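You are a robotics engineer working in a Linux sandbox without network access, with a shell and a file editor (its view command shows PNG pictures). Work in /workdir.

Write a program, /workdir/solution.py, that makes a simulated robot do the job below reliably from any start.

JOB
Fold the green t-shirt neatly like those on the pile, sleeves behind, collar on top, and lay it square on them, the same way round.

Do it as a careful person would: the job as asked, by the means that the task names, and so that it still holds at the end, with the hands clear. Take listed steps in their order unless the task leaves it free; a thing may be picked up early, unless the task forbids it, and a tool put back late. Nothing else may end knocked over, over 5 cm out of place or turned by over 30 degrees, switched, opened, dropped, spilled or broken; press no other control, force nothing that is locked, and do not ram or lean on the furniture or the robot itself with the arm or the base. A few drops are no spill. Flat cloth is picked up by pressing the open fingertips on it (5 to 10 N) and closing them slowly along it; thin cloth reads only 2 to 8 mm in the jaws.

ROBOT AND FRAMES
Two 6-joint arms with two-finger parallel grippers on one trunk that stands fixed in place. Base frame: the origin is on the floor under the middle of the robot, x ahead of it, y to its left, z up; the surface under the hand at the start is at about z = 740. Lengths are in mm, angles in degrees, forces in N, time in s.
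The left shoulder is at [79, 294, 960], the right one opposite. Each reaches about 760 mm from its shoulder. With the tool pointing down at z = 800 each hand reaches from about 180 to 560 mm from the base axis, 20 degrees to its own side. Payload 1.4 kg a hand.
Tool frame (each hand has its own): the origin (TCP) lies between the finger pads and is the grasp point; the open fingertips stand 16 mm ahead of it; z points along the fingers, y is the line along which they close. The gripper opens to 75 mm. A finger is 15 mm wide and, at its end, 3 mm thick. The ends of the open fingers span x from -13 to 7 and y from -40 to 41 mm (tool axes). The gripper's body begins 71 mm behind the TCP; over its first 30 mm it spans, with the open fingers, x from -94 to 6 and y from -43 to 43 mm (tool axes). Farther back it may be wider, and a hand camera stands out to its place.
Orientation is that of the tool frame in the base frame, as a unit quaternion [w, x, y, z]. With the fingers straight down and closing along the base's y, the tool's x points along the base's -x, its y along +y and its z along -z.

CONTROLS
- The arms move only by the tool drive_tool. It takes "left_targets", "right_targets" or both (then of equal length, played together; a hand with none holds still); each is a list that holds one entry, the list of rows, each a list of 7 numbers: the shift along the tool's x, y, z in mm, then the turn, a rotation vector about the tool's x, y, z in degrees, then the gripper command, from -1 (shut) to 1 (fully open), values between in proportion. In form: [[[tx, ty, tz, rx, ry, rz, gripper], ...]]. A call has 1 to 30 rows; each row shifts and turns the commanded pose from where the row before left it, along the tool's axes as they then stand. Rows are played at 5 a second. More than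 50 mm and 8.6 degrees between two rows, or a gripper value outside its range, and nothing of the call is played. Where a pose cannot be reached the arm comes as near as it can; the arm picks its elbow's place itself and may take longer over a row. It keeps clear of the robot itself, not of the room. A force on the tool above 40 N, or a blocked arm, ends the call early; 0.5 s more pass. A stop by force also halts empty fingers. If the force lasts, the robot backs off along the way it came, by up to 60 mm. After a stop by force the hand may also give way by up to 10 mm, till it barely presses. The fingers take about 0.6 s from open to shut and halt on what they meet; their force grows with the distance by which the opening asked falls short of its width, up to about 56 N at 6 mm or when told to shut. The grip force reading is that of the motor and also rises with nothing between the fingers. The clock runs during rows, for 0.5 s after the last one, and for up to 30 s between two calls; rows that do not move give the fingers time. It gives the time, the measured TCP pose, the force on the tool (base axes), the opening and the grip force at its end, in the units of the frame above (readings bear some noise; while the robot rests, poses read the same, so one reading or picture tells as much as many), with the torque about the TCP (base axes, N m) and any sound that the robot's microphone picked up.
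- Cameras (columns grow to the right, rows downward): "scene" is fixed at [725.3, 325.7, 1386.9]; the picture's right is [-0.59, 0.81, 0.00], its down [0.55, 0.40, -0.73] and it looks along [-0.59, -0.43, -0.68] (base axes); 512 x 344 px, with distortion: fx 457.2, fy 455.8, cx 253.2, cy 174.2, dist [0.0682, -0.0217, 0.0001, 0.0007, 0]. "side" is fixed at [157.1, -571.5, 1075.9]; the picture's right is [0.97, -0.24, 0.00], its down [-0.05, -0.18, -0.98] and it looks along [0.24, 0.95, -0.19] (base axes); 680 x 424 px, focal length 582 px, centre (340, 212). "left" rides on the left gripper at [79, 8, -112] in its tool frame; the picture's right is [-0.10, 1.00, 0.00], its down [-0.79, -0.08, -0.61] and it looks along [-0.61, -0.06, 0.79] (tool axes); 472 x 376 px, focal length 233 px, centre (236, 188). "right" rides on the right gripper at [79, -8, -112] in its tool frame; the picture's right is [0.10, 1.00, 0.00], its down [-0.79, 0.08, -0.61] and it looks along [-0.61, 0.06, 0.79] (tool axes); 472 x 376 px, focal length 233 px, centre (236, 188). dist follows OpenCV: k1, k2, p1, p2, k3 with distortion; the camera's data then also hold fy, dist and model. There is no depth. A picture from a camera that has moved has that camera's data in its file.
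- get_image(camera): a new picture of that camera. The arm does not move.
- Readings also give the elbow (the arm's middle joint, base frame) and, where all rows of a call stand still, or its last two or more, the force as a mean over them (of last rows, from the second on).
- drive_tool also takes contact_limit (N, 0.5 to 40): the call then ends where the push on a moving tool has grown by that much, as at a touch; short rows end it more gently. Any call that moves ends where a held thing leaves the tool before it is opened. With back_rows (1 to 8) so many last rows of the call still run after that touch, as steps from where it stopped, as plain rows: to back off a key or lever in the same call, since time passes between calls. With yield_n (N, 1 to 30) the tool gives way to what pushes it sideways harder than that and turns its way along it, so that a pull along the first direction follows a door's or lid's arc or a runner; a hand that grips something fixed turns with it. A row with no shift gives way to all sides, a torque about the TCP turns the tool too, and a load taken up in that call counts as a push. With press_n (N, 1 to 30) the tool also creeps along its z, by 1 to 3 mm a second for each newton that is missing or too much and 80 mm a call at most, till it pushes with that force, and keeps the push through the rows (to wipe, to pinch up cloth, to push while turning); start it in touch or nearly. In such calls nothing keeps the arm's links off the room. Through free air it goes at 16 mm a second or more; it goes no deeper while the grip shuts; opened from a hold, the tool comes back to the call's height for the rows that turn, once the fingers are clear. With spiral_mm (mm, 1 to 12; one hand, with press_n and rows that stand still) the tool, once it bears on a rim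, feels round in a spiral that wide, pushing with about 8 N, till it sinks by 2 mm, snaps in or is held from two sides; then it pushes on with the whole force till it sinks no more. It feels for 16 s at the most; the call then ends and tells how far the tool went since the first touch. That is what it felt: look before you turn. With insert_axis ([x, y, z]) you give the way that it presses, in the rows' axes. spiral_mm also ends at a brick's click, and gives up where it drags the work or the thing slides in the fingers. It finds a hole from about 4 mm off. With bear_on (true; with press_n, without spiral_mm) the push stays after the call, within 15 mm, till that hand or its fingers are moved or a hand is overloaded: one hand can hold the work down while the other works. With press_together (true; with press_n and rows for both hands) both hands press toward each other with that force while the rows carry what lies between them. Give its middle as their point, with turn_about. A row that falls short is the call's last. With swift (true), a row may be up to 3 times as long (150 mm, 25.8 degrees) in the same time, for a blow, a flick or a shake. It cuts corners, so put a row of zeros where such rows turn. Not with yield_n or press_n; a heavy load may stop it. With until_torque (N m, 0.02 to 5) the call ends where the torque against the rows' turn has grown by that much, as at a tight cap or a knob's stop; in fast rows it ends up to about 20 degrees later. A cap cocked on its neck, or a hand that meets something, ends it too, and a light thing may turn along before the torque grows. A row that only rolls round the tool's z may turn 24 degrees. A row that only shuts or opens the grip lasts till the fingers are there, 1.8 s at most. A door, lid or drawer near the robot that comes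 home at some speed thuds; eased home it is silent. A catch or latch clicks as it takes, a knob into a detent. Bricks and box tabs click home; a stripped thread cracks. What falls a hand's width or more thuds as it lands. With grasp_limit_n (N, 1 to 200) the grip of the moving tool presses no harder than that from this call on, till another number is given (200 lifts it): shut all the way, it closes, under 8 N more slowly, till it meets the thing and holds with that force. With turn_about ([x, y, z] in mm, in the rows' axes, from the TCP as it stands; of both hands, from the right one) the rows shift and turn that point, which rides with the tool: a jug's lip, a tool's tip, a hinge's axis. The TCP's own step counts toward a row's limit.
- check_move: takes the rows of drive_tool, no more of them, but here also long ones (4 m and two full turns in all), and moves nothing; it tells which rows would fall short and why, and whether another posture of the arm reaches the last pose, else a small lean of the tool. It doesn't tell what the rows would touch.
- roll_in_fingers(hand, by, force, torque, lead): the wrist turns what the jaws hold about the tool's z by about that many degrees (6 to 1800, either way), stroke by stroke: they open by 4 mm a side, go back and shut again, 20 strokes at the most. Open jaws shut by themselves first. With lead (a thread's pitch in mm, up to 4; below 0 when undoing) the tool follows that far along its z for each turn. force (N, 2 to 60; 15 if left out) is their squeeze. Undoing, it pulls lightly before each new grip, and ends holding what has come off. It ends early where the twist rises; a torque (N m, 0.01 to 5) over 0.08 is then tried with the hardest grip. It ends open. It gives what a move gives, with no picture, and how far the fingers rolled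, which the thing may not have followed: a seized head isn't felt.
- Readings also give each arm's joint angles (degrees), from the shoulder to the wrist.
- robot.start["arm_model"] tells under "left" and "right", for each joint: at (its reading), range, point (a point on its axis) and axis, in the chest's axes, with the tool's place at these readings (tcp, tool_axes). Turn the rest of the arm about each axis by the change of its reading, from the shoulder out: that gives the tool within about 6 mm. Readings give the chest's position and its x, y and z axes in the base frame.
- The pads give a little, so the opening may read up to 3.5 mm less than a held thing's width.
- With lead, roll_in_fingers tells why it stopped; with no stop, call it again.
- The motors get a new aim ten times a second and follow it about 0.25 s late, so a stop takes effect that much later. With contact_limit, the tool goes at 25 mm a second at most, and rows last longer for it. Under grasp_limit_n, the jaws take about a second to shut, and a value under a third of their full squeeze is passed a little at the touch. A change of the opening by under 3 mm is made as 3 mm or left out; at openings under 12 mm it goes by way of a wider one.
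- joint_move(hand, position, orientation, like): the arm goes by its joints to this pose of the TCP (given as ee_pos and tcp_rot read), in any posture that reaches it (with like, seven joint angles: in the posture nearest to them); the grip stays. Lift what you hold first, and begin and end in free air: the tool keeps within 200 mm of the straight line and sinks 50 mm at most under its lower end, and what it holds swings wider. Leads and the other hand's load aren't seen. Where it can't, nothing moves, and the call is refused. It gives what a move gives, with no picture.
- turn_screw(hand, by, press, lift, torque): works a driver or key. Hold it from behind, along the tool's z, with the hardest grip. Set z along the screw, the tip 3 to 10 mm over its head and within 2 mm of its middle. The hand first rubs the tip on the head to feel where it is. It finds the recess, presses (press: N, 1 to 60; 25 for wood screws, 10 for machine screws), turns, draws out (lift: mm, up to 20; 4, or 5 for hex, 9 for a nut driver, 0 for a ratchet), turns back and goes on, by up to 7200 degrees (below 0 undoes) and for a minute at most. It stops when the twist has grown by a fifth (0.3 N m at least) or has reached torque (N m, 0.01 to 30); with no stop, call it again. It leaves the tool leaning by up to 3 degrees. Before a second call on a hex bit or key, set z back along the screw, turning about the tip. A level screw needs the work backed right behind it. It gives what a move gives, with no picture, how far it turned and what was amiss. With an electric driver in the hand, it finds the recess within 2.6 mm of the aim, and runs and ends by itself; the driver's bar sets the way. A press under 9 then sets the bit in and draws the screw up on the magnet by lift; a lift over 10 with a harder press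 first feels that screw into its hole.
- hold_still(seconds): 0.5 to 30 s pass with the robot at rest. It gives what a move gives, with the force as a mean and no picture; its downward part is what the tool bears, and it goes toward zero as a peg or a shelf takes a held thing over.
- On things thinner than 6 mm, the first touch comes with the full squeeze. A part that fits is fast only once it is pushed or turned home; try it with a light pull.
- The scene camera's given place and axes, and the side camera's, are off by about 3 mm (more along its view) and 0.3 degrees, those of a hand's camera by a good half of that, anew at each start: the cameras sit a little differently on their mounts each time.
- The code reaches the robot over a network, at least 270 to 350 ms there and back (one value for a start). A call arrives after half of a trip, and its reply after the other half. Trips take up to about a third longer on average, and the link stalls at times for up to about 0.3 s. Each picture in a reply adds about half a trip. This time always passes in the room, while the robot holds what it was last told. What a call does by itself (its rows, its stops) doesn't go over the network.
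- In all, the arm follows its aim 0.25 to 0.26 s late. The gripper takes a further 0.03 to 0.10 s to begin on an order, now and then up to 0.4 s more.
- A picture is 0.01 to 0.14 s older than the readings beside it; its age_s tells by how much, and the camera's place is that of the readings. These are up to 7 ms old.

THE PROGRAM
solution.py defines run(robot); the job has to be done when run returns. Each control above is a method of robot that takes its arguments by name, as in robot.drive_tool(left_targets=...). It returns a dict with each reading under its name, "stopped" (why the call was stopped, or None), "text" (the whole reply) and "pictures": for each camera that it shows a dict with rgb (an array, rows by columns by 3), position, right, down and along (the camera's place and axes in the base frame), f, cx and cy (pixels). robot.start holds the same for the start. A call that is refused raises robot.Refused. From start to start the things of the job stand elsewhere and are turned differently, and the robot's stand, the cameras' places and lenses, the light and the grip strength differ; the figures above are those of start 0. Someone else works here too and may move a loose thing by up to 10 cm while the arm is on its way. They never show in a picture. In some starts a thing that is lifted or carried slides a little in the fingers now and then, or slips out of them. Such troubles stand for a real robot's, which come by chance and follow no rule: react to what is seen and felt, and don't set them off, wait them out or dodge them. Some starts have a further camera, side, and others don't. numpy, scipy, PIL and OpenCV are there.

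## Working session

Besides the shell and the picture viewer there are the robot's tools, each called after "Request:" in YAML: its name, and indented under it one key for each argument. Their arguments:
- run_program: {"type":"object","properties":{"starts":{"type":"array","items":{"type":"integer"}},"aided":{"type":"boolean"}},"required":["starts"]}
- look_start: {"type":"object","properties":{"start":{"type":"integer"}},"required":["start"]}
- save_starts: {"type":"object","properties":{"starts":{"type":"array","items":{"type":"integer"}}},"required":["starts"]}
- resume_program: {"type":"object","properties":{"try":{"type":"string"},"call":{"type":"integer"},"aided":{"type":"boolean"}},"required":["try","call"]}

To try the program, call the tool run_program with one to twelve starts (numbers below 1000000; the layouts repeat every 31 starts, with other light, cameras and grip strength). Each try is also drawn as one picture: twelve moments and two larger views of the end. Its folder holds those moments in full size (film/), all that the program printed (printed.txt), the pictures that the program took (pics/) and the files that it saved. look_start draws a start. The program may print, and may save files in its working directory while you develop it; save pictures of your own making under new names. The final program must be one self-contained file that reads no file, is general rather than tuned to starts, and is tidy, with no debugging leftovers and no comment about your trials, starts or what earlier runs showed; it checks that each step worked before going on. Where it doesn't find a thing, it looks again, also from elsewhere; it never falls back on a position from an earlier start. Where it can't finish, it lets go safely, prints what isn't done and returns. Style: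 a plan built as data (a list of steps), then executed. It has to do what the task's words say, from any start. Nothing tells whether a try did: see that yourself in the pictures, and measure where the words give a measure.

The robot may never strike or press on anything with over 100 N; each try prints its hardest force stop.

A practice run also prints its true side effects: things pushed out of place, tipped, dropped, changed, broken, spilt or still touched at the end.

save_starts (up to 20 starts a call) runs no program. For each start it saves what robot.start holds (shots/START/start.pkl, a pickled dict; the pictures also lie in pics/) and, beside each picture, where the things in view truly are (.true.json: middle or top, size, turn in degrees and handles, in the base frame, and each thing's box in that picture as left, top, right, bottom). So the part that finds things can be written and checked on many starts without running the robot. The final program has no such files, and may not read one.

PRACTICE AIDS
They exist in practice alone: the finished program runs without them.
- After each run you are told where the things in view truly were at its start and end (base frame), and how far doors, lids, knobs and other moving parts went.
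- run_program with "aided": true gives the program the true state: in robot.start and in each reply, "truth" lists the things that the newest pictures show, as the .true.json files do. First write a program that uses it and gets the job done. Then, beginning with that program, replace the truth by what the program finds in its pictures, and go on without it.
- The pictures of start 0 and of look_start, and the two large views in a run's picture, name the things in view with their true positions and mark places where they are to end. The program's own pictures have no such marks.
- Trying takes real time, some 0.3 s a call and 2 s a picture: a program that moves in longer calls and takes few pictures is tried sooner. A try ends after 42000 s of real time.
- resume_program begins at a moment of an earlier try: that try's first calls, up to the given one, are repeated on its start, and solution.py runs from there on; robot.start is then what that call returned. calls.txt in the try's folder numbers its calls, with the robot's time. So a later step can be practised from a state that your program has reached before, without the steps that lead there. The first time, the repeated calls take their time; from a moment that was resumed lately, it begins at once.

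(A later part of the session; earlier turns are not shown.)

```bash
cd /workdir; ls runs; for s in 0 31 62 93; do echo == $s; ls runs/008_start$s; tail -n 16 runs/008_start$s/log.txt | cut -c1-220; done; free -m; ps aux | head -20
```

```text
003_start5
004_start0
005_start0
006_start0
007_start0
007_start11
007_start19
007_start23
007_start24
007_start31
008_start0
008_start124
008_start31
008_start62
008_start93
== 0
log.txt
pics
printed.txt
rig.pkl
solution.py
 13.0s real   2 rows 7   | l [494, 360, 885] lean 14 err [-2, -1, 2] F [-10, -1, -2] gap 75.0 | r [495, -361, 884] lean 14 err [-1, 0, 2] F [-9, 2, -2] gap 75.0
 15.4s real   1 rows 3   | l [386, 281, 964] lean 5 err [4, 3, -2] F [6, 2, 2] gap 75.0 | r [388, -280, 964] lean 4 err [5, -2, -1] F [7, -1, 2] gap 75.0
 17.8s real   1 rows 3   | l [394, 381, 1077] lean 14 err [0, 0, -7] F [-6, -2, -6] gap 75.0 | r [396, -380, 1077] lean 14 err [2, 1, -7] F [-1, 0, -4] gap 75.0
 20.0s real   1 rows 2   | l [377, 257, 1093] lean 15 err [0, 1, 0] F [5, 1, 5] gap 75.0 | r [381, -259, 1092] lean 15 err [5, -2, -1] F [0, -1, -1] gap 75.0
 22.1s real   1 rows 2   | l [370, 205, 1116] lean 24 err [1, 2, -2] F [1, 2, 0] gap 75.0 | r [373, -205, 1116] lean 24 err [3, -3, -1] F [4, 0, 4] gap 75.0
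 24.4s real   1 rows 2   | l [377, 97, 1111] lean 22 err [-3, 4, 1] F [-2, 0, -3] gap 75.0 | r [379, -94, 1110] lean 22 err [-2, -1, 0] F [-1, -1, -2] gap 75.0
fit 0.9019346230820547 [ 195.3  891.1 -704.   590.    -0.4    0.3   -1.     0.5   -1.1   -1.2    6.1    0.1   -0.3   -1.3   -0.1   -0.1    0.    -0.    -0.5    0.3    0.4    1.4   -0.    -0.1    0.1   -0.4    0.1   -0.
   -0.     0.    -0.5    0.8   -0.3    0.1   -0.1]
TRUTH [[334, 193, 741], [448, 83, 745], [302, 122, 744], [417, 260, 741]] [537, 116, 741] 0.24 818.0
pinch left [407, 265] yaw 0.0 lean 0
 29.1s real   1 rows 6   | l [409, 262, 874] lean 1 err [3, -3, 7] F [-1, -1, 2] gap 75.0
 30.9s real  16 rows 5   | l [411, 263, 760] lean 1 err [5, -2, 18] F [-1, 0, 9] gap 74.9
 39.6s real 231 rows 6   | l [412, 255, 760] lean 3 err [5, -11, 18] F [-2, -2, 10] gap 7.4
 41.9s real  39 rows 5   | l [419, 394, 828] lean 1 err [-1, -6, -2] F [-5, -2, 0] gap 7.2
TRUTH [[337, 275, 741], [449, 158, 745], [304, 200, 744], [425, 404, 817]] [535, 171, 741] 0.24 840.0
pinch right [355, 267] yaw 95.0 lean 45
== 31
calls.txt
film
film.png
log.txt
pics
printed.txt
rig.pkl
solution.py
 13.8s real   2 rows 7   | l [493, 361, 885] lean 14 err [-2, -1, 3] F [-10, -3, -2] gap 74.9 | r [494, -361, 884] lean 15 err [-2, 0, 2] F [-7, 2, -1] gap 74.9
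 16.4s real   1 rows 3   | l [388, 278, 964] lean 4 err [5, 0, -2] F [8, 1, 2] gap 74.9 | r [386, -282, 962] lean 4 err [3, -4, -4] F [6, -1, 2] gap 74.9
 19.1s real   1 rows 3   | l [394, 380, 1077] lean 14 err [0, 0, -6] F [-4, -2, -7] gap 74.9 | r [394, -380, 1076] lean 15 err [0, 1, -7] F [0, 0, -3] gap 74.9
 21.5s real   1 rows 2   | l [381, 257, 1096] lean 16 err [5, 1, 2] F [3, 1, 3] gap 74.9 | r [381, -256, 1092] lean 15 err [4, 0, -2] F [4, -1, 3] gap 74.9
 24.0s real   1 rows 2   | l [374, 205, 1118] lean 24 err [4, 2, 0] F [0, -1, -1] gap 74.9 | r [372, -202, 1114] lean 24 err [2, 0, -4] F [1, 0, 1] gap 74.9
 26.4s real   1 rows 2   | l [379, 95, 1111] lean 22 err [-2, 2, 1] F [-7, 3, -8] gap 74.9 | r [381, -93, 1114] lean 22 err [0, 0, 4] F [-7, -1, -7] gap 74.9
fit 0.9101958136394328 [ 197.6  892.5 -701.6  591.8   -0.2    0.2   -1.2    0.8   -1.2   -1.2    6.1    2.1   -2.2   -1.3    0.    -0.1    0.1    0.1   -0.6    0.3    0.4    1.5    0.3    0.8    0.3    0.4   -0.1    0.1
   -0.     0.    -0.    -0.    -0.3   -0.    -0.3]
TRUTH [[334, 193, 741], [448, 83, 745], [302, 122, 744], [417, 260, 741]] [537, 116, 741] 0.24 818.0
pinch left [407, 265] yaw 0.0 lean 0
 31.8s real   2 rows 7   | l [409, 262, 874] lean 1 err [2, -3, 7] F [3, -1, 2] gap 74.9
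 33.7s real  18 rows 5   | l [411, 262, 761] lean 1 err [5, -3, 19] F [-2, 0, 9] gap 74.9
 37.0s real  74 rows 6   | l [411, 253, 761] lean 3 err [5, -12, 18] F [0, -1, 8] gap 7.6
 39.4s real  62 rows 5   | l [422, 393, 831] lean 1 err [2, -7, 0] F [-5, -2, -1] gap 7.3
TRUTH [[338, 276, 741], [450, 158, 745], [304, 202, 744], [427, 402, 819]] [535, 172, 741] 0.23 844.0
pinch right [356, 268] yaw 95.0 lean 45
== 62
log.txt
pics
printed.txt
rig.pkl
solution.py
 14.4s real   2 rows 7   | l [495, 362, 882] lean 14 err [-1, 0, 0] F [-10, -2, -1] gap 75.1 | r [496, -361, 884] lean 14 err [0, 0, 2] F [-1, 1, 0] gap 75.1
 17.2s real   1 rows 3   | l [386, 282, 963] lean 5 err [3, 4, -3] F [7, 1, 2] gap 75.1 | r [389, -281, 963] lean 5 err [6, -3, -3] F [6, -1, 2] gap 75.1
 20.0s real   1 rows 3   | l [393, 383, 1075] lean 14 err [-1, 2, -9] F [-5, -2, -5] gap 75.1 | r [395, -381, 1074] lean 14 err [1, 0, -9] F [-4, 1, -5] gap 75.1
 22.5s real   1 rows 2   | l [381, 260, 1094] lean 16 err [4, 4, 1] F [4, 1, 4] gap 75.1 | r [380, -257, 1091] lean 15 err [3, 0, -3] F [4, 0, 4] gap 75.1
 25.2s real   1 rows 2   | l [371, 207, 1115] lean 24 err [1, 5, -2] F [-5, -1, -7] gap 75.1 | r [372, -205, 1114] lean 24 err [2, -2, -3] F [3, 0, 3] gap 75.1
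 27.7s real   1 rows 2   | l [378, 97, 1111] lean 22 err [-3, 4, 0] F [-6, 2, -7] gap 75.1 | r [380, -95, 1111] lean 22 err [-1, -2, 1] F [-7, -3, -7] gap 75.1
fit 0.8657407407407407 [ 195.   891.3 -704.   592.6   -0.3    0.1   -0.9    0.3   -1.    -1.2    6.    -0.8   -0.3   -0.6   -0.1   -0.2    0.     0.1   -0.8    0.4    0.4    1.5    0.2    2.1    0.8    0.3   -0.1    0.1
   -0.    -0.7    0.     0.6   -0.1    0.1   -0.1]
TRUTH [[334, 193, 741], [448, 83, 745], [302, 122, 744], [417, 260, 741]] [537, 116, 741] 0.24 818.0
pinch left [407, 265] yaw 0.0 lean 0
 33.1s real   2 rows 7   | l [410, 260, 875] lean 1 err [3, -5, 9] F [2, -1, 2] gap 75.1
 35.1s real  18 rows 5   | l [411, 261, 760] lean 1 err [4, -4, 18] F [-1, -1, 9] gap 75.1
 43.8s real 215 rows 6   | l [411, 253, 760] lean 3 err [4, -12, 17] F [-1, -2, 8] gap 7.0
 46.6s real  47 rows 5   | l [418, 394, 827] lean 0 err [-2, -6, -3] F [2, 0, -2] gap 7.0
TRUTH [[336, 276, 741], [449, 160, 745], [303, 201, 744], [427, 403, 810]] [535, 174, 741] 0.24 846.0
pinch right [313, 201] yaw -180.0 lean -20
== 93
calls.txt
film
film.png
log.txt
pics
printed.txt
rig.pkl
solution.py
top00.pkl
top00.png
 25.3s real   1 rows 2   | l [376, 97, 1108] lean 21 err [-5, 4, -3] F [-5, 2, -5] gap 75.0 | r [378, -95, 1111] lean 22 err [-2, -2, 1] F [-6, -2, -7] gap 75.0
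fit 0.8616101131071191 [ 195.6  893.8 -703.7  591.8   -0.3    0.3   -0.8    0.3   -1.1   -1.1    6.2    0.    -1.    -0.8    0.    -0.     0.    -0.1   -0.1   -0.     0.3    1.4    0.1   -0.     0.3    1.6   -0.     0.
   -0.    -0.9   -0.6   -0.7   -0.2    0.    -0.1]
TRUTH [[334, 194, 741], [448, 84, 745], [302, 122, 744], [417, 260, 741]] [537, 116, 741] 0.24 818.0
pinch left [407, 265] yaw 0.0 lean 0
 30.4s real   1 rows 7   | l [408, 262, 873] lean 0 err [1, -3, 7] F [-4, 0, 2] gap 75.0
 32.2s real  19 rows 5   | l [411, 261, 759] lean 0 err [4, -4, 17] F [-2, 0, 10] gap 75.0
 40.0s real 206 rows 6   | l [411, 253, 759] lean 3 err [4, -13, 17] F [-3, -1, 9] gap 8.0
 44.7s real  78 rows 16   | l [382, 22, 1309] lean 70 err [1, 3, -21] F [4, -1, 4] gap 7.6
TRUTH [[390, 72, 860], [411, 43, 761], [419, 116, 741], [392, 24, 1308]] [414, 24, 999] 0.09 1332.0
 50.9s real  79 rows 19   | l [419, 552, 783] lean 0 err [-1, -8, 3] F [-10, -8, 0] gap 7.1
 53.7s real  20 rows 4   | l [419, 554, 840] lean 1 err [-1, -6, -10] F [-1, -1, -2] gap 30.0
 55.9s real   6 rows 6   | l [411, 265, 1096] lean 18 err [4, -1, 1] F [0, 2, 0] gap 74.5 | r [400, -252, 1092] lean 15 err [2, 3, -1] F [5, 3, 5] gap 75.0
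 58.1s real   1 rows 2   | l [399, 200, 1122] lean 26 err [1, 2, -1] F [4, 1, 3] gap 74.5 | r [394, -203, 1115] lean 24 err [2, -1, -3] F [2, 1, 2] gap 75.0
 60.4s real   1 rows 2   | l [383, 99, 1119] lean 25 err [-4, 3, -1] F [0, 1, -1] gap 74.5 | r [383, -106, 1111] lean 22 err [-2, -2, 1] F [0, 1, 0] gap 75.0
TRUTH [[414, 315, 743], [402, 112, 754], [417, 184, 741], [426, 577, 756]] [473, 331, 743] 0.3 795.0
               total        used        free      shared  buff/cache   available
Mem:            3984         271        3792          13          89        3713
Swap:              0           0           0
USER       PID %CPU %MEM    VSZ   RSS TTY      STAT START   TIME COMMAND
root         1  0.2  0.3  64948 12944 ?        S<Ll 09:36   1:42 /process_api --firecracker-init --addr 0.0.0.0:2024 --max-ws-buffer-size 32768 --block-local-connections --log-vsock-port 5002 --control-vsock-port 5001 --listen-vsock-port 2024 --tcp-readiness-only --auth-required
root         2  0.0  0.0      0     0 ?        S    09:36   0:00 [kthreadd]
root         3  0.0  0.0      0     0 ?        S    09:36   0:00 [pool_workqueue_release]
root         4  0.0  0.0      0     0 ?        I<   09:36   0:00 [kworker/R-rcu_gp]
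root         5  0.0  0.0      0     0 ?        I<   09:36   0:00 [kworker/R-sync_wq]
root         6  0.0  0.0      0     0 ?        I<   09:36   0:00 [kworker/R-kvfree_rcu_reclaim]
root         7  0.0  0.0      0     0 ?        I<   09:36   0:00 [kworker/R-slub_flushwq]
root         8  0.0  0.0      0     0 ?        I<   09:36   0:00 [kworker/R-netns]
root        10  0.0  0.0      0     0 ?        I<   09:36   0:00 [kworker/0:0H-kblockd]
root        13  0.0  0.0      0     0 ?        I<   09:36   0:00 [kworker/R-mm_percpu_wq]
root        14  0.0  0.0      0     0 ?        S    09:36   0:05 [ksoftirqd/0]
root        15  0.0  0.0      0     0 ?        I    09:36   0:26 [rcu_preempt]
root        16  0.0  0.0      0     0 ?        S    09:36   0:00 [rcu_exp_par_gp_kthread_worker/0]
root        17  0.0  0.0      0     0 ?        S    09:36   0:00 [rcu_exp_gp_kthread_worker]
root        18  0.0  0.0      0     0 ?        S    09:36   0:00 [migration/0]
root        19  0.0  0.0      0     0 ?        I<   09:36   0:00 [kworker/R-vmap_drain]
root        20  0.0  0.0      0     0 ?        I<   09:36   0:00 [kworker/R-vmap_drain_helpers]
root        21  0.0  0.0      0     0 ?        S    09:36   0:00 [cpuhp/0]
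root        22  0.0  0.0      0     0 ?        S    09:36   0:00 [cpuhp/1]
```

```bash
cd /workdir; ls; wc -l src/*.py exp/*.py; cat src/a_kin.py src/d_arms.py
```

```text
__pycache__
exp
pics
runs
shots
solution.py
src
start0
tools
v
   97 src/a_kin.py
  248 src/c_eyes.py
  108 src/d_arms.py
   84 src/dev.py
   49 src/dev0.py
   14 src/dev1.py
   63 src/kin.py
   25 exp/e1.py
  688 total
import numpy as np
import cv2
from scipy import ndimage as ndi
from scipy.spatial.transform import Rotation as Rot

# ---------------------------------------------------------------- the robot's geometry

HANDS = ("left", "right")
SIGN = {"left": 1.0, "right": -1.0}
LOW = np.array([-148., -88., 2., -88., 2., -118.])
HIGH = np.array([173., 118., 175., 88., 178., 118.])
WRIST_TO_TCP = np.array([44., 0., 166.3])
TIP = 16.                        # the fingertips stand this far ahead of the TCP
TABLE_Z = 740.
STAND = (170., 800., 430.)       # the robot's own stand: front, underside, half width
UP = np.array([0., 0., 1.])


def unit(v):
    v = np.asarray(v, float)
    return v / max(np.linalg.norm(v), 1e-9)


def heading(v):
    return float(np.degrees(np.arctan2(v[1], v[0])))


def compass(deg):
    return np.array([np.cos(np.radians(deg)), np.sin(np.radians(deg))])


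def wrap(deg, period=360.):
    return (deg + period / 2) % period - period / 2


def quat(q):
    return Rot.from_quat([q[1], q[2], q[3], q[0]]).as_matrix()


def turn(axis, deg):
    x, y, z = unit(axis)
    K = np.array([[0, -z, y], [z, 0, -x], [-y, x, 0]])
    a = np.radians(deg)
    return np.eye(3) + np.sin(a) * K + (1 - np.cos(a)) * K @ K


def rotvec(R):
    return Rot.from_matrix(R).as_rotvec(degrees=True)


def tool(yaw=0., lean=0., toward=None):
    """Fingers down, turned by yaw about the vertical, then with the tips leant toward a heading."""
    c, s = compass(yaw if toward is None else toward)
    return turn([s, -c, 0], lean) @ turn(UP, yaw) @ np.diag([-1., 1., -1.])


def shoulder(hand):
    return np.array([60., 300. * SIGN[hand], 960.])


def fk(hand, q):
    s = SIGN[hand]
    a2, a3, a4 = np.radians(np.cumsum(q[1:4]))
    r = 20 + 264 * np.sin(a2) + 245 * np.sin(a3) - 60 * np.cos(a3) + 74 * np.sin(a4)
    h = 264 * np.cos(a2) + 245 * np.cos(a3) + 60 * np.sin(a3) + 74 * np.cos(a4)
    Z = turn(UP, -s * q[0])
    R = Z @ turn([0, 1, 0], np.degrees(a4)) @ turn([1, 0, 0], -s * (q[4] - 90)) @ turn(UP, -s * q[5])
    return shoulder(hand) + Z @ [r, 0, h] + R @ WRIST_TO_TCP, R


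def ik(hand, p, R):
    """The joint angles for a TCP pose, and how many mm of stretch the arm has to spare there."""
    s = SIGN[hand]
    w = np.asarray(p, float) - R @ WRIST_TO_TCP - shoulder(hand)
    az = np.arctan2(w[1], w[0])
    rad, lat = np.array([np.cos(az), np.sin(az), 0]), np.array([-np.sin(az), np.cos(az), 0])
    z = R[:, 2]
    a4 = np.arctan2(z @ rad, z[2])
    if a4 < -np.pi / 2:
        a4 += 2 * np.pi
    x0 = np.cos(a4) * rad - np.sin(a4) * UP
    q5 = np.pi / 2 + s * np.arcsin(np.clip(z @ lat, -1, 1))
    q6 = -s * np.arctan2(-(R[:, 1] @ x0), R[:, 0] @ x0)
    r, h = np.hypot(w[0], w[1]) - 20 - 74 * np.sin(a4), w[2] - 74 * np.cos(a4)
    d, l1, l2 = np.hypot(r, h), 264., np.hypot(245., 60.)
    e = np.arccos(np.clip((d * d - l1 * l1 - l2 * l2) / (2 * l1 * l2), -1, 1))
    q2 = np.arctan2(r, h) - np.arctan2(l2 * np.sin(e), l1 + l2 * np.cos(e))
    q3 = e + np.arctan2(60., 245.)
    return np.degrees([-s * az, q2, q3, a4 - q2 - q3, q5, q6]), l1 + l2 - d


def sag(hand, q):
    """What gravity adds to the joint readings: the shoulder gives, and the wrist's play is taken up."""
    a2, a3, a4 = np.radians(np.cumsum(q[1:4]))
    out = (264 * np.sin(a2) * 2.7 + (245 * np.sin(a3) - 60 * np.cos(a3)) * 2.1) / 1000
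    side = -np.sin(np.radians(q[4] - 90)) * np.cos(a4)
    return np.array([0, .42 * out, 0, .25 * np.tanh(6 * np.sin(a4)), -.33 * np.tanh(5 * side), 0])


# ---------------------------------------------------------------- moving

def slack(hand, p, R):
    """How comfortably the arm takes this pose; below zero it cannot."""
    q, spare = ik(hand, p, R)
    return min(spare / 2, (q - LOW).min(), (HIGH - q).min())


def carrying(hand, p, yaw, least=0.):
    """The most upright tool with this yaw that gets to p."""
    out = heading(np.asarray(p, float) - shoulder(hand))
    tools = [tool(yaw, lean, out) for lean in np.arange(least, 101., 2.5)]
    slacks = np.array([slack(hand, p, R) for R in tools])
    return tools[int(np.argmax(slacks >= min(5., slacks.max())))]


class Arms:
    """Drives both arms in true base coordinates, through the rig's calibration."""

    def __init__(self, robot, rig):
        self.robot, self.rig, self.reply = robot, rig, robot.start
        self.sent = {h: self.read(h) for h in HANDS}
        self.grip = {h: 1. for h in HANDS}

    def read(self, hand):
        return np.array(self.reply[hand + "_ee_pos"], float), quat(self.reply[hand + "_tcp_rot"])

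    def true(self, hand, pose):
        return fk(hand, self.rig.true_joints(hand, ik(hand, *pose)[0]))

    def at(self, hand):
        return self.true(hand, self.read(hand))

    def aim(self, hand):
        return self.true(hand, self.sent[hand])

    def gap(self, hand):
        return float(self.reply[hand + "_finger_gap"])

    def force(self, hand):
        return np.array(self.reply[hand + "_ft_force"], float)

    def command(self, hand, p, R):
        q = self.rig.read_joints(hand, ik(hand, p, R)[0])
        return fk(hand, np.clip(q, LOW + [1, 1, 16, 1, 1, 1], HIGH - 1))

    def play(self, paths, **options):
        """paths: for each hand a list of (commanded place, axes, grip), one a row. False if it ended early."""
        count = max(len(path) for path in paths.values())
        for first in range(0, count, 30):
            rows = {}
            for h, path in paths.items():
                rows[h + "_targets"] = [[]]
                for p, R, g in (path + [path[-1]] * (count - len(path)))[first:first + 30]:
                    p0, R0 = self.sent[h]
                    rows[h + "_targets"][0].append([float(v) for v in (*R0.T @ (p - p0), *rotvec(R0.T @ R), g)])
                    self.sent[h], self.grip[h] = (p, R), g
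            self.reply = self.robot.drive_tool(**rows, **options)
            if self.reply["stopped"] or "out of reach" in self.reply["text"]:
                self.sent.update({h: self.read(h) for h in paths})
                return False
        return True

    def stretch_rows(self, starts, between, step, angle):
        """Cuts a move into as few rows as keep every hand within a row's limits."""
        count = 1
        while True:
            rows = {h: [between(h, (i + 1) / count) for i in range(count)] for h in starts}
            worst = max(max(np.linalg.norm(b[0] - a[0]) / step, np.linalg.norm(rotvec(a[1].T @ b[1])) / angle)
                        for h in starts for a, b in zip([starts[h]] + rows[h], rows[h]))
            if worst <= 1:
                return rows
            count = max(count + 1, int(count * min(worst, 20)))

    def route(self, ways, step=45., angle=8.3):
        """ways: for each hand equally many waypoints (true place, axes, grip or None)."""
        paths = {h: [] for h in ways}
        last = {h: (*self.aim(h), self.grip[h]) for h in ways}
        for k in range(len(next(iter(ways.values())))):
            goal = {h: (np.asarray(w[k][0], float), w[k][1], last[h][2] if w[k][2] is None else w[k][2])
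                    for h, w in ways.items()}

            def between(h, t):
                (p0, R0, _), (p1, R1, g) = last[h], goal[h]
                r = rotvec(R0.T @ R1)
                return (*self.command(h, p0 + t * (p1 - p0), R0 @ turn(r, t * np.linalg.norm(r))), g)

            starts = {h: paths[h][-1] if paths[h] else self.sent[h] for h in ways}
            for h, rows in self.stretch_rows(starts, between, step, angle).items():
                paths[h] += rows
            last = goal
        return paths

    def move(self, ways, step=45., **options):
        return self.play(self.route(ways, step), **options)

    def posture(self, goals, swift=True):
        """Goes by the joints to the given readings, with open fingers."""
        now = {h: ik(h, *self.sent[h])[0] for h in goals}
        rows = self.stretch_rows({h: self.sent[h] for h in goals},
                                 lambda h, t: (*fk(h, now[h] + t * (np.array(goals[h]) - now[h])), 1.),
                                 *((80., 18.) if swift else (48., 8.4)))
        return self.play(rows, swift=swift)

    def look(self, camera):
        return self.rig.view(camera, self.robot.get_image(camera=camera)["pictures"][camera])
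```

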